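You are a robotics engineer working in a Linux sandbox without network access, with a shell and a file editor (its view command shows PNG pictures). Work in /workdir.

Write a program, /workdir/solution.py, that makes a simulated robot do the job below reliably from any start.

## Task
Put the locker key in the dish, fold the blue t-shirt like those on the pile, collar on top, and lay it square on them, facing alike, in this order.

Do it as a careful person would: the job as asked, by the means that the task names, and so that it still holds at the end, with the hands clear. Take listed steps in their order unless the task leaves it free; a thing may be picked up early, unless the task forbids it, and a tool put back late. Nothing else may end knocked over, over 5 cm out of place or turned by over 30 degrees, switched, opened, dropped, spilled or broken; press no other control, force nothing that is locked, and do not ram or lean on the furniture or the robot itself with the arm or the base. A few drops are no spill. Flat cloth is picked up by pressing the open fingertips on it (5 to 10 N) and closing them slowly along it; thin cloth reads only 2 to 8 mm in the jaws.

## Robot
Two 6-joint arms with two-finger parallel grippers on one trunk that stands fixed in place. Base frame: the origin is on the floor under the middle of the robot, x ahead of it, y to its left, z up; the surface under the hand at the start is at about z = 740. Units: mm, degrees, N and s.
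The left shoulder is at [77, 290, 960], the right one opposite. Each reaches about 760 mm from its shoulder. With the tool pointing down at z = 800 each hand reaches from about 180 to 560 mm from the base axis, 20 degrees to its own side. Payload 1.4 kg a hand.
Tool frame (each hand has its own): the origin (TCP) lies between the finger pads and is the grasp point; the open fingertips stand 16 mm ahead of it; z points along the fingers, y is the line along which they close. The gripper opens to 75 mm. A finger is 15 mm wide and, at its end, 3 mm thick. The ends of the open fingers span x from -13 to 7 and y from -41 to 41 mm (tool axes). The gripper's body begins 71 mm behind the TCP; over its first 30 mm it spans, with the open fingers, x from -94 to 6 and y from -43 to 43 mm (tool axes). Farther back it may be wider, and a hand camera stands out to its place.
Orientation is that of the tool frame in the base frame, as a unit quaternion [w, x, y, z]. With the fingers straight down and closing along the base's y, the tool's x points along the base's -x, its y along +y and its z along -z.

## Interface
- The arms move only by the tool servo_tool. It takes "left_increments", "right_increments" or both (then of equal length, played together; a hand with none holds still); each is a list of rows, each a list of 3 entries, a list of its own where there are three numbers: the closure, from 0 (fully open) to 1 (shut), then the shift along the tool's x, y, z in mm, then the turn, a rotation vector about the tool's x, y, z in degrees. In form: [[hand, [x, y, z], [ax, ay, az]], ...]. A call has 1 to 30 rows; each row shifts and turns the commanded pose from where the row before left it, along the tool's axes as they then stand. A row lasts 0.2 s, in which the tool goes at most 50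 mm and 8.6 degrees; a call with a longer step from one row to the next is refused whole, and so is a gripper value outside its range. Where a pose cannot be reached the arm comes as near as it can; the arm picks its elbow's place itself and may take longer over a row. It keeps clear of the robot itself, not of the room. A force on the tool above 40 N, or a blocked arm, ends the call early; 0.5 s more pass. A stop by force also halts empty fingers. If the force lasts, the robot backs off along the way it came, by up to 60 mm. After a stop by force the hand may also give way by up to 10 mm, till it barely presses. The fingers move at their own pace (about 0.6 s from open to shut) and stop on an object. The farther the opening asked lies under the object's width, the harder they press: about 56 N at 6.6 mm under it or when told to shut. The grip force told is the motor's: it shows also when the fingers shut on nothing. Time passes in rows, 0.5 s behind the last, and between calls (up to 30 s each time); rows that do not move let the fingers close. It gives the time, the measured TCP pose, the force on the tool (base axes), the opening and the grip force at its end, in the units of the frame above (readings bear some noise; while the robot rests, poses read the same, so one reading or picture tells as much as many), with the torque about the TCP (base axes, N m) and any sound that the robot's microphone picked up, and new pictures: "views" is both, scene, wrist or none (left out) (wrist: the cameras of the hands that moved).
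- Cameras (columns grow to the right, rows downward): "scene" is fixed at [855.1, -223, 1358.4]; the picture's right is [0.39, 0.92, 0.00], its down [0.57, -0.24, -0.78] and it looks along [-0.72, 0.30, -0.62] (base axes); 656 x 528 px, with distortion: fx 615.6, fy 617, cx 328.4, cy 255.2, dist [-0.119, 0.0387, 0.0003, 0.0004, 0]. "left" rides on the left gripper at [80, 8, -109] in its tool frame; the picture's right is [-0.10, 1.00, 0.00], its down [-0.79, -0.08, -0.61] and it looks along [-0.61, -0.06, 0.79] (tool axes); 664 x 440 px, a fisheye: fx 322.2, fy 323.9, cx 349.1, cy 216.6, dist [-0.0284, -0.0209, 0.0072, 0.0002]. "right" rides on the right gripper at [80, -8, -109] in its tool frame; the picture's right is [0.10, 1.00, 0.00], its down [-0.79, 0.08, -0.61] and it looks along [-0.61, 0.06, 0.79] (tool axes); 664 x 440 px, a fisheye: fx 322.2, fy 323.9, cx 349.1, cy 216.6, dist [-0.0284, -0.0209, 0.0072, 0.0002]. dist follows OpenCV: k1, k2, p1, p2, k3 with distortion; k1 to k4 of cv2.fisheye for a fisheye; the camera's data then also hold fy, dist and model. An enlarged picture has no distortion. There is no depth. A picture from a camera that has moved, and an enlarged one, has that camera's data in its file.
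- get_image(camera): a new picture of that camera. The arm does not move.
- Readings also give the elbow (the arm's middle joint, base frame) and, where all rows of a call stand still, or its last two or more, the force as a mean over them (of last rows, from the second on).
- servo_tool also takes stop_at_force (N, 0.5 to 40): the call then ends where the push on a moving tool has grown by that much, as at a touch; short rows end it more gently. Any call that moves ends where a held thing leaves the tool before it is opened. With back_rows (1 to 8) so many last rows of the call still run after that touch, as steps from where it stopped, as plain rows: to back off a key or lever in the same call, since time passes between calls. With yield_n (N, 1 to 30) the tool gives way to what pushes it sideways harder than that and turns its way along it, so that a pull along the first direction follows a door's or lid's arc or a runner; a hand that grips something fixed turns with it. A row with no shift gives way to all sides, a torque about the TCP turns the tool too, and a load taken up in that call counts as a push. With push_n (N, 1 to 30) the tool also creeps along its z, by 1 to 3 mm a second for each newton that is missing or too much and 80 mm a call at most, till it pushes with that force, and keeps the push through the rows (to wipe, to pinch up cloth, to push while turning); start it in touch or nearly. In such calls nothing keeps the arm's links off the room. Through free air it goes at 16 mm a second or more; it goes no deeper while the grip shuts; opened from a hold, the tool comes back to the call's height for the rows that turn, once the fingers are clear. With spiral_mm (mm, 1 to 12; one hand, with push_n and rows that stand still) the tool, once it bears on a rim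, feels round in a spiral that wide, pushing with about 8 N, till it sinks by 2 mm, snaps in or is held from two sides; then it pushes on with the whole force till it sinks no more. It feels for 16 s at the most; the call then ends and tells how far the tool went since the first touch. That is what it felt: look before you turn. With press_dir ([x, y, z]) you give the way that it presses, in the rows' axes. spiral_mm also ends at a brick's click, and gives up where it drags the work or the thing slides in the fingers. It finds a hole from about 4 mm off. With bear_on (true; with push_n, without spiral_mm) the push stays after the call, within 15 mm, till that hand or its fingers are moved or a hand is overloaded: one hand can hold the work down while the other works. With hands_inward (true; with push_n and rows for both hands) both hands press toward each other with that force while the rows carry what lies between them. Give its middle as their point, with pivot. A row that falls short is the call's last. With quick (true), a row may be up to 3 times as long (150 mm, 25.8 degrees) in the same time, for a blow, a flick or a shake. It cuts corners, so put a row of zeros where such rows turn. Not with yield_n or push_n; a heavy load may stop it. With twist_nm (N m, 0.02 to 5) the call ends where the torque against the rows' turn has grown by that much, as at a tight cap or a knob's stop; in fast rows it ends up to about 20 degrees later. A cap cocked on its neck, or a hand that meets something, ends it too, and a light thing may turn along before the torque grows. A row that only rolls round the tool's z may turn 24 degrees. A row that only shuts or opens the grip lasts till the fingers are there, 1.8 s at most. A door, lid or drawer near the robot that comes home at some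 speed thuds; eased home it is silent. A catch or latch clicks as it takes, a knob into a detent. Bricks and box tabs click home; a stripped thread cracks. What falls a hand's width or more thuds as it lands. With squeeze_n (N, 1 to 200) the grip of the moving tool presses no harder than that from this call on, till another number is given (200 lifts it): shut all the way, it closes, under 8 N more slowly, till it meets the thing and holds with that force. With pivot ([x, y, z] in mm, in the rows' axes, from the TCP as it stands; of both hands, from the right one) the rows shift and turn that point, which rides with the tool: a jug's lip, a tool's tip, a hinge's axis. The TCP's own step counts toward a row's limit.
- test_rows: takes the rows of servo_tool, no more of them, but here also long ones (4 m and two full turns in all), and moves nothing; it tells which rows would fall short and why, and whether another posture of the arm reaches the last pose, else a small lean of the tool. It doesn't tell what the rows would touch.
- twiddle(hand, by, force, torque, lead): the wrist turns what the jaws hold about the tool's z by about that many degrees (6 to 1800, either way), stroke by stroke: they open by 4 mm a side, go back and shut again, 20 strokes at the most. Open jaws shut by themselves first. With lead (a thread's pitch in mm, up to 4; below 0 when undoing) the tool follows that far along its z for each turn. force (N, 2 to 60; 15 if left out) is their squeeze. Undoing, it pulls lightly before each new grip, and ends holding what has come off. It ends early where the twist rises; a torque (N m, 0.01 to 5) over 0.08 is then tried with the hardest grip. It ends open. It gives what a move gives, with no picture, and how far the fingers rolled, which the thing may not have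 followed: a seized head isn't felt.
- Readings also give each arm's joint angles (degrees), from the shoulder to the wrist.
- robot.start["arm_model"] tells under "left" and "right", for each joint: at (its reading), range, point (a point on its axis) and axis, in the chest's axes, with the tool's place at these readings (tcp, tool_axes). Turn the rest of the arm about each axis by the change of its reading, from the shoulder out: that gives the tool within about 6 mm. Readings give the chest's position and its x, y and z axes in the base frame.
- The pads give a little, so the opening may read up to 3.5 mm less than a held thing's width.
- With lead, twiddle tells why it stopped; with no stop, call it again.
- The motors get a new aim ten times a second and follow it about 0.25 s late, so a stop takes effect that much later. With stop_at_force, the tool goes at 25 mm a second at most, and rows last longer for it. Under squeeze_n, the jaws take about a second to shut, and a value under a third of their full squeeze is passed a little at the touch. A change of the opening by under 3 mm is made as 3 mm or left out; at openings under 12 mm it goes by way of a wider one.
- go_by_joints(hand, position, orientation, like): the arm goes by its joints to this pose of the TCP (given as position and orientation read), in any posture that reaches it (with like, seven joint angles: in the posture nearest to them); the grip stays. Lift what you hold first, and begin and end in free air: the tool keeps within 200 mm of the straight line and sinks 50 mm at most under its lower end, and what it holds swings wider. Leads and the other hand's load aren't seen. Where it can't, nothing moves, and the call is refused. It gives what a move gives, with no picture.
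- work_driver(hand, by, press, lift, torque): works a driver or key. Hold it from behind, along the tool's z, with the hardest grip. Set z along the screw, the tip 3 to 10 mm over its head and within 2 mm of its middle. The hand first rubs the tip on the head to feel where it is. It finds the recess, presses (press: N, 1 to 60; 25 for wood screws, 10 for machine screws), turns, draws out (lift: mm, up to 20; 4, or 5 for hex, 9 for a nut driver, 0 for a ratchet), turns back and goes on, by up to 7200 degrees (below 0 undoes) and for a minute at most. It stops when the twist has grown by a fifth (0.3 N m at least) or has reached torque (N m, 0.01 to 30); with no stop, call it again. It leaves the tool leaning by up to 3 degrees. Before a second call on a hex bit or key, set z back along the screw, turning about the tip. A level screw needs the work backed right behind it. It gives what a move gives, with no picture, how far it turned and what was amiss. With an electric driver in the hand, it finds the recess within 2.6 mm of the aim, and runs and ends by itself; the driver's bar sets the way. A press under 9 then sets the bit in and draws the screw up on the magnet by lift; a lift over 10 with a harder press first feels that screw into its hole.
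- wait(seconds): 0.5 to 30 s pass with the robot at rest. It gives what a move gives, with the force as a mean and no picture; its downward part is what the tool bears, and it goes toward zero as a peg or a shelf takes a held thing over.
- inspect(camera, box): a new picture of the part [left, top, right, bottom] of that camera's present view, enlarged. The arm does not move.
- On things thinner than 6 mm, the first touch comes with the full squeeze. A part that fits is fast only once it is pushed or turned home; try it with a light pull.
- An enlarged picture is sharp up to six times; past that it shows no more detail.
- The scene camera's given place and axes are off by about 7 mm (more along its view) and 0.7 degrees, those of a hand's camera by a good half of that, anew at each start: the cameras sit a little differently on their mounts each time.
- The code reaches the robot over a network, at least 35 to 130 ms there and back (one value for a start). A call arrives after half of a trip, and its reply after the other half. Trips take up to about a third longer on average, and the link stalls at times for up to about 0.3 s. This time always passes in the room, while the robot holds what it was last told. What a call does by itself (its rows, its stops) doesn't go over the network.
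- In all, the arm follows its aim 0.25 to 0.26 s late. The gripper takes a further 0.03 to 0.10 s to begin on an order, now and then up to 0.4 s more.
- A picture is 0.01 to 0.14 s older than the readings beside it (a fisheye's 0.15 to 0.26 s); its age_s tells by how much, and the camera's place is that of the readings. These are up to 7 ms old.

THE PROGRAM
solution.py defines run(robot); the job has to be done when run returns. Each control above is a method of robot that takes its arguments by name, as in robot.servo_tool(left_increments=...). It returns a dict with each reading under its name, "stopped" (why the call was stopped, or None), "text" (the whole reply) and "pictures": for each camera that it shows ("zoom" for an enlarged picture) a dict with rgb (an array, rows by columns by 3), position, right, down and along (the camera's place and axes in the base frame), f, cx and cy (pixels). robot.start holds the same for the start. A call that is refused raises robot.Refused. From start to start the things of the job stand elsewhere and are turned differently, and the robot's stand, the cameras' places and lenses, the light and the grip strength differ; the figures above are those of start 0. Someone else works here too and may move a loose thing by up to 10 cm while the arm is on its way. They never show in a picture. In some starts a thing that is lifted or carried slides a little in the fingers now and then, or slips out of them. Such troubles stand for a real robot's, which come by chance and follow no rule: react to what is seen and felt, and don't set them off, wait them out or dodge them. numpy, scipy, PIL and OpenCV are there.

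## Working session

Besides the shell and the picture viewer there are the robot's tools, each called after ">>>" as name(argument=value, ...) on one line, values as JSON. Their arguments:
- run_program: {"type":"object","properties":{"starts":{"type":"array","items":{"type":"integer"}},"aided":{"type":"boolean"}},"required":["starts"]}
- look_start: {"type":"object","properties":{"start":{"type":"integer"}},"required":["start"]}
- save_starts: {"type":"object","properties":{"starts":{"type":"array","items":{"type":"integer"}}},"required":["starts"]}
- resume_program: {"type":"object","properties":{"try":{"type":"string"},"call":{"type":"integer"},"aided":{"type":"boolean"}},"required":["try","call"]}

Start 0 reads:
t: 0.0
left_position: [304.7, 135.2, 966.1]
left_orientation: [0.0, 0.002, 1.0, -0.005]
left_contact_force: [-0.4, 0.4, 0.0]
left_torque: [-0.03, 0.0, 0.0]
left_finger_gap: 75.1
left_finger_force: 0.1
left_joint angles: [29.5, 12.9, 0.0, 93.4, 73.4, 89.5, 29.3]
left_elbow: [129.1, 261.1, 1216.9]
right_position: [308.8, -138.7, 1002.4]
right_orientation: [0.013, 0.0, 1.0, 0.004]
right_contact_force: [0.1, -0.1, 0.7]
right_torque: [-0.02, 0.0, 0.02]
right_finger_gap: 75.1
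right_finger_force: 0.0
right_joint angles: [29.0, 12.4, 0.0, 85.4, 80.6, 90.3, 29.0]
right_elbow: [126.9, -263.0, 1217.8]
chest position: [-0.1, -0.2, 960.2]
chest axes: [[1.0, 0.0, 0.0], [0.0, 1.0, 0.0], [0.0, 0.0, 1.0]]
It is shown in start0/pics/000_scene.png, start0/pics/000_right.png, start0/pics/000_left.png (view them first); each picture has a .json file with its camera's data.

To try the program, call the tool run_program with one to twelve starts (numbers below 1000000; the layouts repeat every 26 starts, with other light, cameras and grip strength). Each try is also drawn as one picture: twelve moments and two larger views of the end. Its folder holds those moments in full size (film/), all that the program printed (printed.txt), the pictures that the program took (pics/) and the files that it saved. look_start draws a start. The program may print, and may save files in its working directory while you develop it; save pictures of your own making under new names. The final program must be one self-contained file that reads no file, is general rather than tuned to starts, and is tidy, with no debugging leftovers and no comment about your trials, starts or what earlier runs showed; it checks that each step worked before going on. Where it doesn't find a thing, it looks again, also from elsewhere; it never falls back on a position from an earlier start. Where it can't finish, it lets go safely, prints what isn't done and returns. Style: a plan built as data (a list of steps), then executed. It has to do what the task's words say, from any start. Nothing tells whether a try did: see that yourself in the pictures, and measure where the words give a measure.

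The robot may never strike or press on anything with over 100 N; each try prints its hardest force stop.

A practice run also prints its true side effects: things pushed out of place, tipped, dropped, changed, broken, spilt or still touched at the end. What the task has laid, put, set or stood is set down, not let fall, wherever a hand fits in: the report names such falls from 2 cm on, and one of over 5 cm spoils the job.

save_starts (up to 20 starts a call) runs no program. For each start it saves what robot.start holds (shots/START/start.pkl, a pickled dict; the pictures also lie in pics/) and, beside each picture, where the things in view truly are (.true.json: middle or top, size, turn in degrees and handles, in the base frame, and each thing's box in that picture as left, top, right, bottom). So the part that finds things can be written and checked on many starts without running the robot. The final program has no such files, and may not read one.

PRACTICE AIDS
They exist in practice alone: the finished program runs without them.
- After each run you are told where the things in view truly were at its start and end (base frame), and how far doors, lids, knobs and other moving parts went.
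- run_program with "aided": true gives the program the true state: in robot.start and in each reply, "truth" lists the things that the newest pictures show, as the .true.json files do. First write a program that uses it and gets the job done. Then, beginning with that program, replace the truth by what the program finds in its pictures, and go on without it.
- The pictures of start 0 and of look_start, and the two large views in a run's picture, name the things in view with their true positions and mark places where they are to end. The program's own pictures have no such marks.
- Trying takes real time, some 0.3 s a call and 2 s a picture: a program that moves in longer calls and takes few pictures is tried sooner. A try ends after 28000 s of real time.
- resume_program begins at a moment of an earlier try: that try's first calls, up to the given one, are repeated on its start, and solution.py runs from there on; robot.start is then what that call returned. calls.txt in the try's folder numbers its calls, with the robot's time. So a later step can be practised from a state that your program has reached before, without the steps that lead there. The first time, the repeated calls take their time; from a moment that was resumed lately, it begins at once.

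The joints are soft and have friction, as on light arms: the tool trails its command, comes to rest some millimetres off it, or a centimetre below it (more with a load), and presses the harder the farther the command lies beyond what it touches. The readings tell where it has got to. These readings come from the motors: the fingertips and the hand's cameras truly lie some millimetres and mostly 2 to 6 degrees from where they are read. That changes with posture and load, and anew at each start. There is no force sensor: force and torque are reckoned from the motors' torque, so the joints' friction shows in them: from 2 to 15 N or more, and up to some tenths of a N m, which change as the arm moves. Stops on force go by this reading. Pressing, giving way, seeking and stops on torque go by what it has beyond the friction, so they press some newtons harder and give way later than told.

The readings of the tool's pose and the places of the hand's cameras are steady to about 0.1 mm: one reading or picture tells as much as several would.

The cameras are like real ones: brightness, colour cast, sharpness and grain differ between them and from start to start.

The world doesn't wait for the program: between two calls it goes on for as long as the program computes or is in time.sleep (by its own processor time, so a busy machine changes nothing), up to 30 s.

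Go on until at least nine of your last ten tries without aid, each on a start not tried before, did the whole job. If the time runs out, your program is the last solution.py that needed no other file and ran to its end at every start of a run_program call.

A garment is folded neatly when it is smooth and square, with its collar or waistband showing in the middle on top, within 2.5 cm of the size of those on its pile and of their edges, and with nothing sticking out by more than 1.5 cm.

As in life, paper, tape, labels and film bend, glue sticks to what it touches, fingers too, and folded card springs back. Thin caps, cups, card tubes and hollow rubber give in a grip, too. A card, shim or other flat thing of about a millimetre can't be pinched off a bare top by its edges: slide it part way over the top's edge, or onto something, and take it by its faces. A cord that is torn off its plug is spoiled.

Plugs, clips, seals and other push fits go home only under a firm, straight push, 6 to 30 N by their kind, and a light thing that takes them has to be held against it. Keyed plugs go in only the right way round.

```bash
cd /workdir; ls -laR . | head -50; cat start0/pics/*.json; nproc; free -g; python3 -c "import cv2, numpy, scipy; print(cv2.__version__, numpy.__version__, scipy.__version__)"; pip list 2>/dev/null
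```

```text
.:
total 16
drwxr-xr-x  4 agent agent 4096 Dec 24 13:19 .
drwxr-xr-x 22 root  root  4096 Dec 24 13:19 ..
drwxr-xr-x  2 agent agent 4096 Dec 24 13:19 pics
drwxr-xr-x  3 agent agent 4096 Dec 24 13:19 start0

./pics:
total 8
drwxr-xr-x 2 agent agent 4096 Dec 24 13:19 .
drwxr-xr-x 4 agent agent 4096 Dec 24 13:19 ..

./start0:
total 12
drwxr-xr-x 3 agent agent 4096 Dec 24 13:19 .
drwxr-xr-x 4 agent agent 4096 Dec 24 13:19 ..
drwxr-xr-x 2 agent agent 4096 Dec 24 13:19 pics

./start0/pics:
total 1196
drwxr-xr-x 2 agent agent   4096 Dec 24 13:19 .
drwxr-xr-x 3 agent agent   4096 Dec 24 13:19 ..
-rw-r--r-- 1 agent agent    273 Jan  1  1970 000_left.json
-rw-r--r-- 1 agent agent 421030 Jan  1  1970 000_left.png
-rw-r--r-- 1 agent agent    270 Jan  1  1970 000_right.json
-rw-r--r-- 1 agent agent 355858 Jan  1  1970 000_right.png
-rw-r--r-- 1 agent agent    272 Jan  1  1970 000_scene.json
-rw-r--r-- 1 agent agent 423802 Jan  1  1970 000_scene.png
{"position": [224.5, 144.1, 1075.1], "right": [0.0994, 0.995, -0.0115], "down": [0.7876, -0.0716, 0.612], "along": [0.6081, -0.0699, -0.7908], "f": 322.2, "cx": 349.1, "cy": 216.6, "fy": 323.9, "dist": [-0.0284, -0.0209, 0.0072, 0.0002], "model": "fisheye", "age_s": 0.188}{"position": [224.9, -147.9, 1108.7], "right": [-0.0996, 0.995, 0.005], "down": [0.7711, 0.074, 0.6325], "along": [0.629, 0.0668, -0.7745], "f": 322.2, "cx": 349.1, "cy": 216.6, "fy": 323.9, "dist": [-0.0284, -0.0209, 0.0072, 0.0002], "model": "fisheye", "age_s": 0.174}{"position": [855.1, -223.0, 1358.4], "right": [0.3872, 0.922, 0.0], "down": [0.5725, -0.2404, -0.7839], "along": [-0.7227, 0.3035, -0.6209], "f": 615.6, "cx": 328.4, "cy": 255.2, "fy": 617.0, "dist": [-0.119, 0.0387, 0.0003, 0.0004, 0], "model": "radial", "age_s": 0.079}2
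               total        used        free      shared  buff/cache   available
Mem:               3           0           3           0           0           3
Swap:              0           0           0
4.12.0 2.3.5 1.16.1
```

View /workdir/start0/pics/000_scene.png

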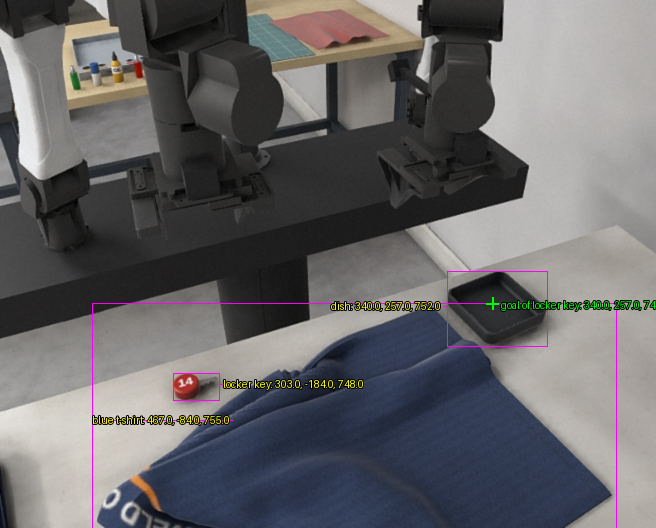

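View /workdir/start0/pics/000_left.png

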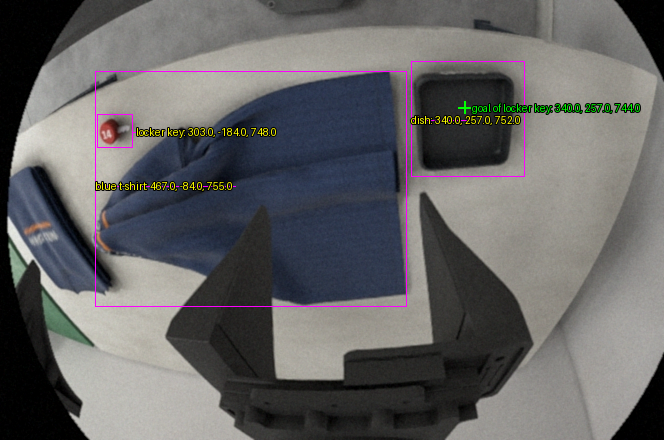

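View /workdir/start0/pics/000_right.png

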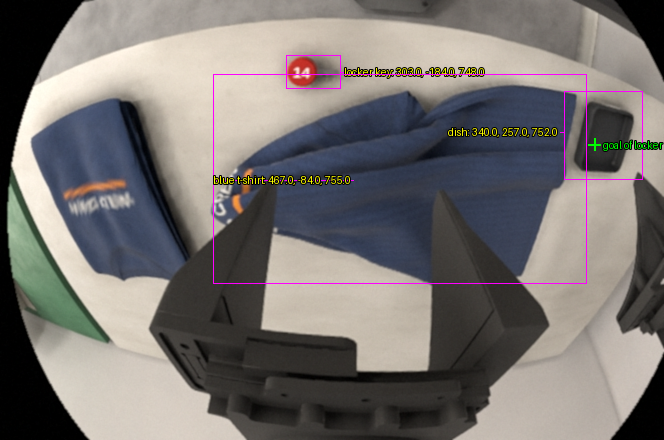

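>>> save_starts(starts=[0,1,2,3,4,5,6,7,8,9,10,11,12])

```text
shots/0: start.pkl, pics/000_scene.true.json, pics/000_right.true.json, pics/000_left.true.json
shots/1: start.pkl, pics/000_scene.true.json, pics/000_right.true.json, pics/000_left.true.json
shots/2: start.pkl, pics/000_scene.true.json, pics/000_right.true.json, pics/000_left.true.json
shots/3: start.pkl, pics/000_scene.true.json, pics/000_right.true.json, pics/000_left.true.json
shots/4: start.pkl, pics/000_scene.true.json, pics/000_right.true.json, pics/000_left.true.json
shots/5: start.pkl, pics/000_scene.true.json, pics/000_right.true.json, pics/000_left.true.json
shots/6: start.pkl, pics/000_scene.true.json, pics/000_right.true.json, pics/000_left.true.json
shots/7: start.pkl, pics/000_scene.true.json, pics/000_right.true.json, pics/000_left.true.json
shots/8: start.pkl, pics/000_scene.true.json, pics/000_right.true.json, pics/000_left.true.json
shots/9: start.pkl, pics/000_scene.true.json, pics/000_right.true.json, pics/000_left.true.json
shots/10: start.pkl, pics/000_scene.true.json, pics/000_right.true.json, pics/000_left.true.json
shots/11: start.pkl, pics/000_scene.true.json, pics/000_right.true.json, pics/000_left.true.json
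shots/12: start.pkl, pics/000_scene.true.json, pics/000_right.true.json, pics/000_left.true.json
```

>>> look_start(start=1)

```text
t: 0.0
left_position: [336.3, 209.4, 964.6]
left_orientation: [0.002, 0.0, 1.0, 0.004]
left_contact_force: [0.5, 0.2, 0.0]
left_torque: [0.0, -0.02, -0.01]
left_finger_gap: 75.1
left_finger_force: 0.0
left_joint angles: [16.0, 13.2, 0.0, 93.2, 73.5, 90.4, 16.1]
left_elbow: [137.1, 277.9, 1217.0]
right_position: [286.2, -425.2, 961.1]
right_orientation: [-0.003, 0.002, 1.0, -0.005]
right_contact_force: [1.4, -0.3, 0.5]
right_torque: [-0.03, -0.03, -0.01]
right_finger_gap: 75.1
right_finger_force: 0.1
right_joint angles: [-24.5, 5.7, 0.0, 102.9, 71.3, 90.7, -24.3]
right_elbow: [102.1, -319.0, 1223.0]
chest position: [0.1, -0.0, 960.0]
chest axes: [[1.0, 0.0, 0.0], [0.0, 1.0, 0.0], [0.0, 0.0, 1.0]]
pictures: runs/002_start1/pics/000_scene.png, runs/002_start1/pics/000_right.png, runs/002_start1/pics/000_left.png
```

>>> save_starts(starts=[13,14,15,16,17,18,19,20,21,22,23,24,25])

```text
shots/13: start.pkl, pics/000_scene.true.json, pics/000_right.true.json, pics/000_left.true.json
shots/14: start.pkl, pics/000_scene.true.json, pics/000_right.true.json, pics/000_left.true.json
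shots/15: start.pkl, pics/000_scene.true.json, pics/000_right.true.json, pics/000_left.true.json
shots/16: start.pkl, pics/000_scene.true.json, pics/000_right.true.json, pics/000_left.true.json
shots/17: start.pkl, pics/000_scene.true.json, pics/000_right.true.json, pics/000_left.true.json
shots/18: start.pkl, pics/000_scene.true.json, pics/000_right.true.json, pics/000_left.true.json
shots/19: start.pkl, pics/000_scene.true.json, pics/000_right.true.json, pics/000_left.true.json
shots/20: start.pkl, pics/000_scene.true.json, pics/000_right.true.json, pics/000_left.true.json
shots/21: start.pkl, pics/000_scene.true.json, pics/000_right.true.json, pics/000_left.true.json
shots/22: start.pkl, pics/000_scene.true.json, pics/000_right.true.json, pics/000_left.true.json
shots/23: start.pkl, pics/000_scene.true.json, pics/000_right.true.json, pics/000_left.true.json
shots/24: start.pkl, pics/000_scene.true.json, pics/000_right.true.json, pics/000_left.true.json
shots/25: start.pkl, pics/000_scene.true.json, pics/000_right.true.json, pics/000_left.true.json
```

```bash
cd /workdir; cat shots/0/pics/*.true.json; echo; python3 -c "
import pickle
d=pickle.load(open('shots/0/start.pkl','rb'))
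for k,v in d.items():
    if k=='pictures':
        for c,p in v.items(): print(c,{a:(b if a!='rgb' else b.shape) for a,b in p.items()})
    else: print(k,repr(v))
"
```

```text
{"time_s": 0.0, "things": [{"name": "locker key", "centre": [303.0, -184.0, 748.0], "size": [58.0, 34.0, 17.0], "yaw": 86.0, "tilt": 0, "foot_top_z": [740.0, 757.0], "box": [97, 114, 132, 147]}, {"name": "dish", "top": [340.0, 257.0, 744.0], "size": [94.0, 94.0], "yaw": -86.0}, {"name": "blue t-shirt", "centre": [467.0, -84.0, 755.0], "corners": [[648.0, 204.0, 742.0], [287.0, 176.0, 742.0], [454.0, -315.0, 773.0], [496.0, -310.0, 783.0]], "top_z": 803.0, "own_corners": [[648.0, 204.0, 742.0], [287.0, 176.0, 742.0], [372.0, -88.0, 741.0], [561.0, -69.0, 741.0]], "lies_open": 0.39, "neck": [453.0, -171.0, 772.0], "box": [95, 71, 406, 306]}, {"name": "dish", "centre": [340.0, 257.0, 752.0], "size": [110.0, 110.0, 25.0], "yaw": -86.0, "tilt": 0, "foot_top_z": [740.0, 765.0], "box": [411, 61, 524, 176]}]}{"time_s": 0.0, "things": [{"name": "locker key", "centre": [303.0, -184.0, 748.0], "size": [58.0, 34.0, 17.0], "yaw": 86.0, "tilt": 0, "foot_top_z": [740.0, 757.0], "box": [286, 55, 340, 88]}, {"name": "dish", "top": [340.0, 257.0, 744.0], "size": [94.0, 94.0], "yaw": -86.0}, {"name": "blue t-shirt", "centre": [467.0, -84.0, 755.0], "corners": [[648.0, 204.0, 742.0], [287.0, 176.0, 742.0], [454.0, -315.0, 773.0], [496.0, -310.0, 783.0]], "top_z": 803.0, "own_corners": [[648.0, 204.0, 742.0], [287.0, 176.0, 742.0], [372.0, -88.0, 741.0], [561.0, -69.0, 741.0]], "lies_open": 0.39, "neck": [453.0, -171.0, 772.0], "box": [213, 74, 586, 283]}, {"name": "dish", "centre": [340.0, 257.0, 752.0], "size": [110.0, 110.0, 25.0], "yaw": -86.0, "tilt": 0, "foot_top_z": [740.0, 765.0], "box": [564, 91, 642, 179]}]}{"time_s":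 0.0, "things": [{"name": "locker key", "centre": [303.0, -184.0, 748.0], "size": [58.0, 34.0, 17.0], "yaw": 86.0, "tilt": 0, "foot_top_z": [740.0, 757.0], "box": [173, 373, 219, 400]}, {"name": "dish", "top": [340.0, 257.0, 744.0], "size": [94.0, 94.0], "yaw": -86.0}, {"name": "blue t-shirt", "centre": [467.0, -84.0, 755.0], "corners": [[648.0, 204.0, 742.0], [287.0, 176.0, 742.0], [454.0, -315.0, 773.0], [496.0, -310.0, 783.0]], "top_z": 803.0, "own_corners": [[648.0, 204.0, 742.0], [287.0, 176.0, 742.0], [372.0, -88.0, 741.0], [561.0, -69.0, 741.0]], "lies_open": 0.39, "neck": [453.0, -171.0, 772.0], "box": [92, 303, 616, 533]}, {"name": "dish", "centre": [340.0, 257.0, 752.0], "size": [110.0, 110.0, 25.0], "yaw": -86.0, "tilt": 0, "foot_top_z": [740.0, 765.0], "box": [447, 271, 547, 346]}]}
stopped None
text 't: 0.0\nleft_position: [304.7, 135.2, 966.1]\nleft_orientation: [0.0, 0.002, 1.0, -0.005]\nleft_contact_force: [-0.4, 0.4, 0.0]\nleft_torque: [-0.03, 0.0, 0.0]\nleft_finger_gap: 75.1\nleft_finger_force: 0.1\nleft_joint angles: [29.5, 12.9, 0.0, 93.4, 73.4, 89.5, 29.3]\nleft_elbow: [129.1, 261.1, 1216.9]\nright_position: [308.8, -138.7, 1002.4]\nright_orientation: [0.013, 0.0, 1.0, 0.004]\nright_contact_force: [0.1, -0.1, 0.7]\nright_torque: [-0.02, 0.0, 0.02]\nright_finger_gap: 75.1\nright_finger_force: 0.0\nright_joint angles: [29.0, 12.4, 0.0, 85.4, 80.6, 90.3, 29.0]\nright_elbow: [126.9, -263.0, 1217.8]\nchest position: [-0.1, -0.2, 960.2]\nchest axes: [[1.0, 0.0, 0.0], [0.0, 1.0, 0.0], [0.0, 0.0, 1.0]]'
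t 0.0
left_position [304.7, 135.2, 966.1]
left_orientation [0.0, 0.002, 1.0, -0.005]
left_contact_force [-0.4, 0.4, 0.0]
left_torque [-0.03, 0.0, 0.0]
left_finger_gap 75.1
left_finger_force 0.1
left_joint angles [29.5, 12.9, 0.0, 93.4, 73.4, 89.5, 29.3]
left_elbow [129.1, 261.1, 1216.9]
right_position [308.8, -138.7, 1002.4]
right_orientation [0.013, 0.0, 1.0, 0.004]
right_contact_force [0.1, -0.1, 0.7]
right_torque [-0.02, 0.0, 0.02]
right_finger_gap 75.1
right_finger_force 0.0
right_joint angles [29.0, 12.4, 0.0, 85.4, 80.6, 90.3, 29.0]
right_elbow [126.9, -263.0, 1217.8]
chest position [-0.1, -0.2, 960.2]
chest axes [[1.0, 0.0, 0.0], [0.0, 1.0, 0.0], [0.0, 0.0, 1.0]]
scene {'position': array([ 855.1, -223. , 1358.4]), 'right': array([0.3872, 0.922 , 0.    ]), 'down': array([ 0.5725, -0.2404, -0.7839]), 'along': array([-0.7227,  0.3035, -0.6209]), 'f': 615.6, 'cx': 328.4, 'cy': 255.2, 'fy': 617.0, 'dist': array([-0.119 ,  0.0387,  0.0003,  0.0004,  0.    ]), 'model': 'radial', 'age_s': 0.079, 'rgb': (528, 656, 3)}
right {'position': array([ 224.9, -147.9, 1108.7]), 'right': array([-0.0996,  0.995 ,  0.005 ]), 'down': array([0.7711, 0.074 , 0.6325]), 'along': array([ 0.629 ,  0.0668, -0.7745]), 'f': 322.2, 'cx': 349.1, 'cy': 216.6, 'fy': 323.9, 'dist': array([-0.0284, -0.0209,  0.0072,  0.0002]), 'model': 'fisheye', 'age_s': 0.174, 'rgb': (440, 664, 3)}
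left {'position': array([ 224.5,  144.1, 1075.1]), 'right': array([ 0.0994,  0.995 , -0.0115]), 'down': array([ 0.7876, -0.0716,  0.612 ]), 'along': array([ 0.6081, -0.0699, -0.7908]), 'f': 322.2, 'cx': 349.1, 'cy': 216.6, 'fy': 323.9, 'dist': array([-0.0284, -0.0209,  0.0072,  0.0002]), 'model': 'fisheye', 'age_s': 0.188, 'rgb': (440, 664, 3)}
arm_model {'left': {'at': [29.48, 12.93, 0.0, 93.38, 73.37, 89.46, 29.3], 'range': [[-148.0, 173.0], [-88.0, 118.0], [0.0, 0.0], [2.0, 175.0], [-88.0, 88.0], [2.0, 178.0], [-118.0, 118.0]], 'point': [[60.0, 300.0, -40.9], [77.4, 290.1, 0.0], [77.4, 290.1, 0.0], [128.8, 261.1, 257.3], [348.2, 137.0, 246.1], [382.9, 117.4, 172.3], [348.5, 136.5, 136.8]], 'axis': [[0.0, 0.0, -1.0], [0.4922, 0.8705, 0.0], [0.0, 0.0, 0.0], [0.4922, 0.8705, 0.0], [0.4922, 0.8705, 0.0], [0.8705, -0.4922, 0.0055], [-0.0001, 0.011, 0.9999]], 'slides': [False, False, False, False, False, False, False], 'tcp': [304.6, 135.2, 5.8], 'tool_axes': [[-1.0, 0.0032, -0.0001], [0.0032, 0.9999, -0.011], [0.0001, -0.011, -0.9999]]}, 'right': {'at': [29.02, 12.41, 0.0, 85.45, 80.58, 90.32, 28.98], 'range': [[-148.0, 173.0], [-88.0, 118.0], [0.0, 0.0], [2.0, 175.0], [-88.0, 88.0], [2.0, 178.0], [-118.0, 118.0]], 'point': [[60.0, -300.0, -40.9], [77.5, -290.3, 0.0], [77.5, -290.3, 0.0], [127.1, -262.7, 257.8], [346.5, -141.0, 283.8], [382.8, -120.9, 210.9], [349.2, -139.8, 174.5]], 'axis': [[0.0, 0.0, 1.0], [-0.4852, 0.8744, 0.0], [0.0, 0.0, 0.0], [-0.4852, 0.8744, 0.0], [-0.4852, 0.8744, 0.0], [-0.8741, -0.485, -0.0273], [0.0266, 0.0083, -0.9996]], 'slides': [False, False, False, False, False, False, False], 'tcp': [308.7, -138.7, 42.4], 'tool_axes': [[-0.9996, -0.0006, -0.0266], [-0.0008, 1.0, 0.0083], [0.0266, 0.0083, -0.9996]]}}
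```

```bash
cd /workdir; mkdir -p dev view; cat > dev/mont.py <<'E'
import pickle,sys,numpy as np,cv2
from PIL import Image
for g,rng in enumerate([range(0,5),range(5,10),range(10,15),range(15,20),range(20,26)]):
    rows=[]
    for s in rng:
        d=pickle.load(open(f'shots/{s}/start.pkl','rb'))
        ims=[]
        for c in ['scene','right','left']:
            im=d['pictures'][c]['rgb']
            h=330; w=int(im.shape[1]*h/im.shape[0])
            im=cv2.resize(im,(w,h),interpolation=cv2.INTER_AREA)
            ims.append(im)
        r=np.hstack(ims)
        r=cv2.resize(r,(1400,330))
        cv2.putText(r,str(s),(5,25),0,1,(255,255,0),2)
        rows.append(r)
    Image.fromarray(np.vstack(rows)).save(f'view/m{g}.png')
E
python3 dev/mont.py
python3 - <<'E'
import json,glob
for s in range(26):
    seen={}
    for f in glob.glob(f'shots/{s}/pics/*.true.json'):
        for t in json.load(open(f))['things']:
            t.pop('box',None)
            seen[t['name']+('T' if 'top' in t else '')]=t
    print('---',s, json.load(open(f'shots/{s}/pics/000_scene.json'))['position'])
    for k,t in seen.items():
        if k=='dishT': continue
        print('  ',json.dumps(t).replace('.0','').replace('"',''))
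E
```

```text
--- 0 [855.1, -223.0, 1358.4]
   {name: locker key, centre: [303, -184, 748], size: [58, 34, 17], yaw: 86, tilt: 0, foot_top_z: [740, 757]}
   {name: blue t-shirt, centre: [467, -84, 755], corners: [[648, 204, 742], [287, 176, 742], [454, -315, 773], [496, -310, 783]], top_z: 803, own_corners: [[648, 204, 742], [287, 176, 742], [372, -88, 741], [561, -69, 741]], lies_open: 0.39, neck: [453, -171, 772]}
   {name: dish, centre: [340, 257, 752], size: [110, 110, 25], yaw: -86, tilt: 0, foot_top_z: [740, 765]}
--- 1 [1001.3, 512.3, 1470.3]
   {name: locker key, centre: [396, -120, 748], size: [58, 34, 17], yaw: 91, tilt: 0, foot_top_z: [740, 757]}
   {name: blue t-shirt, centre: [567, 16, 755], corners: [[748, 304, 742], [387, 276, 742], [554, -215, 773], [596, -210, 783]], top_z: 803, own_corners: [[748, 304, 742], [387, 276, 742], [472, 12, 741], [661, 31, 741]], lies_open: 0.39, neck: [553, -71, 772]}
   {name: folded blue t-shirt, centre: [574, -445, 749], size: [286, 372, 20], yaw: -94, tilt: 0, foot_top_z: [736, 762]}
   {name: dish, centre: [476, 432, 752], size: [110, 110, 25], yaw: -119, tilt: 0, foot_top_z: [740, 765]}
--- 2 [794.7, 698.6, 1377.2]
   {name: locker key, centre: [317, -45, 748], size: [58, 34, 17], yaw: 85, tilt: 0, foot_top_z: [740, 757]}
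   {name: blue t-shirt, centre: [467, 66, 755], corners: [[648, 354, 742], [287, 326, 742], [454, -165, 773], [496, -160, 783]], top_z: 803, own_corners: [[648, 354, 742], [287, 326, 742], [372, 62, 741], [561, 81, 741]], lies_open: 0.39, neck: [453, -21, 772]}
   {name: dish, centre: [401, 455, 752], size: [110, 110, 25], yaw: -107, tilt: 0, foot_top_z: [740, 765]}
   {name: folded blue t-shirt, centre: [493, -374, 749], size: [286, 372, 20], yaw: -90, tilt: 0, foot_top_z: [736, 762]}
--- 3 [843.8, 748.5, 1827.5]
   {name: locker key, centre: [339, -194, 748], size: [58, 34, 17], yaw: 101, tilt: 0, foot_top_z: [740, 757]}
   {name: blue t-shirt, centre: [467, 16, 755], corners: [[648, 304, 742], [287, 276, 742], [454, -215, 773], [496, -210, 783]], top_z: 803, own_corners: [[648, 304, 742], [287, 276, 742], [372, 12, 741], [561, 31, 741]], lies_open: 0.39, neck: [453, -71, 772]}
   {name: dish, centre: [479, 390, 752], size: [110, 110, 25], yaw: -88, tilt: 0, foot_top_z: [740, 765]}
--- 4 [899.8, -80.2, 1565.7]
   {name: locker key, centre: [389, -299, 748], size: [58, 34, 17], yaw: 89, tilt: 0, foot_top_z: [740, 757]}
   {name: blue t-shirt, centre: [517, -84, 755], corners: [[698, 204, 742], [337, 176, 742], [504, -315, 773], [546, -310, 783]], top_z: 803, own_corners: [[698, 204, 742], [337, 176, 742], [422, -88, 741], [611, -69, 741]], lies_open: 0.39, neck: [503, -171, 772]}
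   {name: dish, centre: [459, 266, 752], size: [110, 110, 25], yaw: -112, tilt: 0, foot_top_z: [740, 765]}
   {name: folded blue t-shirt, centre: [564, -535, 749], size: [286, 372, 20], yaw: -87, tilt: 0, foot_top_z: [736, 762]}
--- 5 [969.5, 334.1, 1358.4]
   {name: locker key, centre: [374, -308, 748], size: [58, 34, 17], yaw: 45, tilt: 0, foot_top_z: [740, 757]}
   {name: blue t-shirt, centre: [517, -84, 755], corners: [[698, 204, 742], [337, 176, 742], [504, -315, 773], [546, -310, 783]], top_z: 803, own_corners: [[698, 204, 742], [337, 176, 742], [422, -88, 741], [611, -69, 741]], lies_open: 0.39, neck: [503, -171, 772]}
   {name: dish, centre: [470, 252, 752], size: [110, 110, 25], yaw: -90, tilt: 0, foot_top_z: [740, 765]}
   {name: folded blue t-shirt, centre: [555, -529, 749], size: [286, 372, 20], yaw: -92, tilt: 0, foot_top_z: [736, 762]}
--- 6 [840.3, 379.7, 1658.4]
   {name: locker key, centre: [361, -160, 748], size: [58, 34, 17], yaw: 70, tilt: 0, foot_top_z: [740, 757]}
   {name: blue t-shirt, centre: [517, 16, 755], corners: [[698, 304, 742], [337, 276, 742], [504, -215, 773], [546, -210, 783]], top_z: 803, own_corners: [[698, 304, 742], [337, 276, 742], [422, 12, 741], [611, 31, 741]], lies_open: 0.39, neck: [503, -71, 772]}
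   {name: dish, centre: [474, 393, 752], size: [110, 110, 25], yaw: -54, tilt: 0, foot_top_z: [740, 765]}
   {name: folded blue t-shirt, centre: [640, -413, 749], size: [286, 372, 20], yaw: -87, tilt: 0, foot_top_z: [736, 762]}
--- 7 [967.4, 566.5, 1730.5]
   {name: locker key, centre: [302, -99, 748], size: [58, 34, 17], yaw: 104, tilt: 0, foot_top_z: [740, 757]}
   {name: blue t-shirt, centre: [467, 16, 755], corners: [[648, 304, 742], [287, 276, 742], [454, -215, 773], [496, -210, 783]], top_z: 803, own_corners: [[648, 304, 742], [287, 276, 742], [372, 12, 741], [561, 31, 741]], lies_open: 0.39, neck: [453, -71, 772]}
   {name: dish, centre: [357, 350, 752], size: [110, 110, 25], yaw: -92, tilt: 0, foot_top_z: [740, 765]}
   {name: folded blue t-shirt, centre: [491, -405, 769], size: [286, 372, 20], yaw: -86, tilt: 0, foot_top_z: [760, 779]}
--- 8 [989.9, -185.9, 1371.6]
   {name: locker key, centre: [373, -114, 748], size: [58, 34, 17], yaw: 94, tilt: 0, foot_top_z: [740, 757]}
   {name: blue t-shirt, centre: [517, 16, 755], corners: [[698, 304, 742], [337, 276, 742], [504, -215, 773], [546, -210, 783]], top_z: 803, own_corners: [[698, 304, 742], [337, 276, 742], [422, 12, 741], [611, 31, 741]], lies_open: 0.39, neck: [503, -71, 772]}
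   {name: dish, centre: [476, 399, 752], size: [110, 110, 25], yaw: -116, tilt: 0, foot_top_z: [740, 765]}
--- 9 [1004.3, -114.0, 1452.7]
   {name: locker key, centre: [435, -188, 748], size: [58, 34, 17], yaw: 86, tilt: 0, foot_top_z: [740, 757]}
   {name: blue t-shirt, centre: [567, 16, 755], corners: [[748, 304, 742], [387, 276, 742], [554, -215, 773], [596, -210, 783]], top_z: 803, own_corners: [[748, 304, 742], [387, 276, 742], [472, 12, 741], [661, 31, 741]], lies_open: 0.39, neck: [553, -71, 772]}
   {name: dish, centre: [456, 374, 752], size: [110, 110, 25], yaw: -128, tilt: 0, foot_top_z: [740, 765]}
--- 10 [840.8, 276.7, 1517.5]
   {name: locker key, centre: [404, -329, 748], size: [58, 34, 17], yaw: 101, tilt: 0, foot_top_z: [740, 757]}
   {name: blue t-shirt, centre: [517, -134, 755], corners: [[698, 154, 742], [337, 126, 742], [504, -365, 773], [546, -360, 783]], top_z: 803, own_corners: [[698, 154, 742], [337, 126, 742], [422, -138, 741], [611, -119, 741]], lies_open: 0.39, neck: [503, -221, 772]}
   {name: dish, centre: [443, 231, 752], size: [110, 110, 25], yaw: -91, tilt: 0, foot_top_z: [740, 765]}
--- 11 [792.5, 152.0, 1567.5]
   {name: locker key, centre: [320, -144, 748], size: [58, 34, 17], yaw: 106, tilt: 0, foot_top_z: [740, 757]}
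   {name: blue t-shirt, centre: [467, -34, 755], corners: [[648, 254, 742], [287, 226, 742], [454, -265, 773], [496, -260, 783]], top_z: 803, own_corners: [[648, 254, 742], [287, 226, 742], [372, -38, 741], [561, -19, 741]], lies_open: 0.39, neck: [453, -121, 772]}
   {name: dish, centre: [393, 340, 752], size: [110, 110, 25], yaw: -109, tilt: 0, foot_top_z: [740, 765]}
--- 12 [778.0, -488.5, 1372.7]
   {name: locker key, centre: [392, -179, 748], size: [58, 34, 17], yaw: 34, tilt: 0, foot_top_z: [740, 757]}
   {name: blue t-shirt, centre: [517, 16, 755], corners: [[698, 304, 742], [337, 276, 742], [504, -215, 773], [546, -210, 783]], top_z: 803, own_corners: [[698, 304, 742], [337, 276, 742], [422, 12, 741], [611, 31, 741]], lies_open: 0.39, neck: [503, -71, 772]}
   {name: dish, centre: [454, 433, 752], size: [110, 110, 25], yaw: -121, tilt: 0, foot_top_z: [740, 765]}
--- 13 [735.7, -183.1, 1623.7]
   {name: locker key, centre: [300, -273, 748], size: [58, 34, 17], yaw: 57, tilt: 0, foot_top_z: [740, 757]}
   {name: blue t-shirt, centre: [467, -34, 755], corners: [[648, 254, 742], [287, 226, 742], [454, -265, 773], [496, -260, 783]], top_z: 803, own_corners: [[648, 254, 742], [287, 226, 742], [372, -38, 741], [561, -19, 741]], lies_open: 0.39, neck: [453, -121, 772]}
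   {name: dish, centre: [384, 335, 752], size: [110, 110, 25], yaw: -73, tilt: 0, foot_top_z: [740, 765]}
--- 14 [666.3, 614.3, 1884.1]
   {name: locker key, centre: [284, -292, 748], size: [58, 34, 17], yaw: 101, tilt: 0, foot_top_z: [740, 757]}
   {name: blue t-shirt, centre: [417, -84, 755], corners: [[598, 204, 742], [237, 176, 742], [404, -315, 773], [446, -310, 783]], top_z: 803, own_corners: [[598, 204, 742], [237, 176, 742], [322, -88, 741], [511, -69, 741]], lies_open: 0.39, neck: [403, -171, 772]}
   {name: dish, centre: [279, 343, 752], size: [110, 110, 25], yaw: -88, tilt: 0, foot_top_z: [740, 765]}
   {name: folded blue t-shirt, centre: [509, -550, 749], size: [286, 372, 20], yaw: -104, tilt: 0, foot_top_z: [736, 762]}
--- 15 [903.9, 629.0, 1770.5]
   {name: locker key, centre: [269, -183, 748], size: [58, 34, 17], yaw: 41, tilt: 0, foot_top_z: [740, 757]}
   {name: blue t-shirt, centre: [417, 16, 755], corners: [[598, 304, 742], [237, 276, 742], [404, -215, 773], [446, -210, 783]], top_z: 803, own_corners: [[598, 304, 742], [237, 276, 742], [322, 12, 741], [511, 31, 741]], lies_open: 0.39, neck: [403, -71, 772]}
   {name: dish, centre: [319, 377, 752], size: [110, 110, 25], yaw: -122, tilt: 0, foot_top_z: [740, 765]}
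--- 16 [942.2, 186.3, 1435.4]
   {name: locker key, centre: [367, -302, 748], size: [58, 34, 17], yaw: 67, tilt: 0, foot_top_z: [740, 757]}
   {name: blue t-shirt, centre: [467, -84, 755], corners: [[648, 204, 742], [287, 176, 742], [454, -315, 773], [496, -310, 783]], top_z: 803, own_corners: [[648, 204, 742], [287, 176, 742], [372, -88, 741], [561, -69, 741]], lies_open: 0.39, neck: [453, -171, 772]}
   {name: dish, centre: [380, 266, 752], size: [110, 110, 25], yaw: -117, tilt: 0, foot_top_z: [740, 765]}
   {name: folded blue t-shirt, centre: [494, -545, 749], size: [286, 372, 20], yaw: -91, tilt: 0, foot_top_z: [736, 762]}
--- 17 [509.9, -797.4, 1741.1]
   {name: locker key, centre: [405, -176, 748], size: [58, 34, 17], yaw: 88, tilt: 0, foot_top_z: [740, 757]}
   {name: blue t-shirt, centre: [517, 16, 755], corners: [[698, 304, 742], [337, 276, 742], [504, -215, 773], [546, -210, 783]], top_z: 803, own_corners: [[698, 304, 742], [337, 276, 742], [422, 12, 741], [611, 31, 741]], lies_open: 0.39, neck: [503, -71, 772]}
   {name: dish, centre: [511, 437, 752], size: [110, 110, 25], yaw: -70, tilt: 0, foot_top_z: [740, 765]}
--- 18 [819.5, 171.7, 1593.4]
   {name: locker key, centre: [302, -183, 748], size: [58, 34, 17], yaw: 50, tilt: 0, foot_top_z: [740, 757]}
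   {name: blue t-shirt, centre: [467, 16, 755], corners: [[648, 304, 742], [287, 276, 742], [454, -215, 773], [496, -210, 783]], top_z: 803, own_corners: [[648, 304, 742], [287, 276, 742], [372, 12, 741], [561, 31, 741]], lies_open: 0.39, neck: [453, -71, 772]}
   {name: dish, centre: [321, 424, 752], size: [110, 110, 25], yaw: -95, tilt: 0, foot_top_z: [740, 765]}
   {name: folded blue t-shirt, centre: [573, -401, 749], size: [286, 372, 20], yaw: -92, tilt: 0, foot_top_z: [736, 762]}
--- 19 [-309.7, 655.5, 1333.7]
   {name: locker key, centre: [304, -68, 748], size: [58, 34, 17], yaw: 62, tilt: 0, foot_top_z: [740, 757]}
   {name: blue t-shirt, centre: [467, 66, 755], corners: [[648, 354, 742], [287, 326, 742], [454, -165, 773], [496, -160, 783]], top_z: 803, own_corners: [[648, 354, 742], [287, 326, 742], [372, 62, 741], [561, 81, 741]], lies_open: 0.39, neck: [453, -21, 772]}
   {name: dish, centre: [342, 449, 752], size: [110, 110, 25], yaw: -121, tilt: 0, foot_top_z: [740, 765]}
--- 20 [809.8, 633.9, 1386.4]
   {name: locker key, centre: [343, -171, 748], size: [58, 34, 17], yaw: 64, tilt: 0, foot_top_z: [740, 757]}
   {name: blue t-shirt, centre: [517, 16, 755], corners: [[698, 304, 742], [337, 276, 742], [504, -215, 773], [546, -210, 783]], top_z: 803, own_corners: [[698, 304, 742], [337, 276, 742], [422, 12, 741], [611, 31, 741]], lies_open: 0.39, neck: [503, -71, 772]}
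   {name: dish, centre: [427, 377, 752], size: [110, 110, 25], yaw: -120, tilt: 0, foot_top_z: [740, 765]}
--- 21 [840.6, -106.7, 1480.0]
   {name: locker key, centre: [289, -116, 748], size: [58, 34, 17], yaw: 91, tilt: 0, foot_top_z: [740, 757]}
   {name: blue t-shirt, centre: [417, 16, 755], corners: [[598, 304, 742], [237, 276, 742], [404, -215, 773], [446, -210, 783]], top_z: 803, own_corners: [[598, 304, 742], [237, 276, 742], [322, 12, 741], [511, 31, 741]], lies_open: 0.39, neck: [403, -71, 772]}
   {name: dish, centre: [354, 405, 752], size: [110, 110, 25], yaw: -62, tilt: 0, foot_top_z: [740, 765]}
--- 22 [806.5, -40.3, 1613.8]
   {name: locker key, centre: [291, -192, 748], size: [58, 34, 17], yaw: 66, tilt: 0, foot_top_z: [740, 757]}
   {name: blue t-shirt, centre: [467, 16, 755], corners: [[648, 304, 742], [287, 276, 742], [454, -215, 773], [496, -210, 783]], top_z: 803, own_corners: [[648, 304, 742], [287, 276, 742], [372, 12, 741], [561, 31, 741]], lies_open: 0.39, neck: [453, -71, 772]}
   {name: dish, centre: [380, 447, 752], size: [110, 110, 25], yaw: -77, tilt: 0, foot_top_z: [740, 765]}
   {name: folded blue t-shirt, centre: [488, -428, 749], size: [286, 372, 20], yaw: -97, tilt: 0, foot_top_z: [736, 762]}
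--- 23 [855.7, 27.2, 1527.1]
   {name: locker key, centre: [374, -274, 748], size: [58, 34, 17], yaw: 87, tilt: 0, foot_top_z: [740, 757]}
   {name: blue t-shirt, centre: [517, -84, 755], corners: [[698, 204, 742], [337, 176, 742], [504, -315, 773], [546, -310, 783]], top_z: 803, own_corners: [[698, 204, 742], [337, 176, 742], [422, -88, 741], [611, -69, 741]], lies_open: 0.39, neck: [503, -171, 772]}
   {name: dish, centre: [371, 250, 752], size: [110, 110, 25], yaw: -88, tilt: 0, foot_top_z: [740, 765]}
--- 24 [725.6, -1240.7, 1908.3]
   {name: locker key, centre: [328, -306, 748], size: [58, 34, 17], yaw: 100, tilt: 0, foot_top_z: [740, 757]}
   {name: blue t-shirt, centre: [467, -84, 755], corners: [[648, 204, 742], [287, 176, 742], [454, -315, 773], [496, -310, 783]], top_z: 803, own_corners: [[648, 204, 742], [287, 176, 742], [372, -88, 741], [561, -69, 741]], lies_open: 0.39, neck: [453, -171, 772]}
   {name: dish, centre: [479, 326, 752], size: [110, 110, 25], yaw: -75, tilt: 0, foot_top_z: [740, 765]}
   {name: folded blue t-shirt, centre: [558, -530, 749], size: [286, 372, 20], yaw: -85, tilt: 0, foot_top_z: [736, 762]}
--- 25 [1001.1, -195.6, 1407.4]
   {name: locker key, centre: [364, -252, 748], size: [58, 34, 17], yaw: 86, tilt: 0, foot_top_z: [740, 757]}
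   {name: blue t-shirt, centre: [517, -84, 755], corners: [[698, 204, 742], [337, 176, 742], [504, -315, 773], [546, -310, 783]], top_z: 803, own_corners: [[698, 204, 742], [337, 176, 742], [422, -88, 741], [611, -69, 741]], lies_open: 0.39, neck: [503, -171, 772]}
   {name: dish, centre: [462, 310, 752], size: [110, 110, 25], yaw: -61, tilt: 0, foot_top_z: [740, 765]}
   {name: folded blue t-shirt, centre: [523, -555, 769], size: [286, 372, 20], yaw: -93, tilt: 0, foot_top_z: [760, 779]}
```

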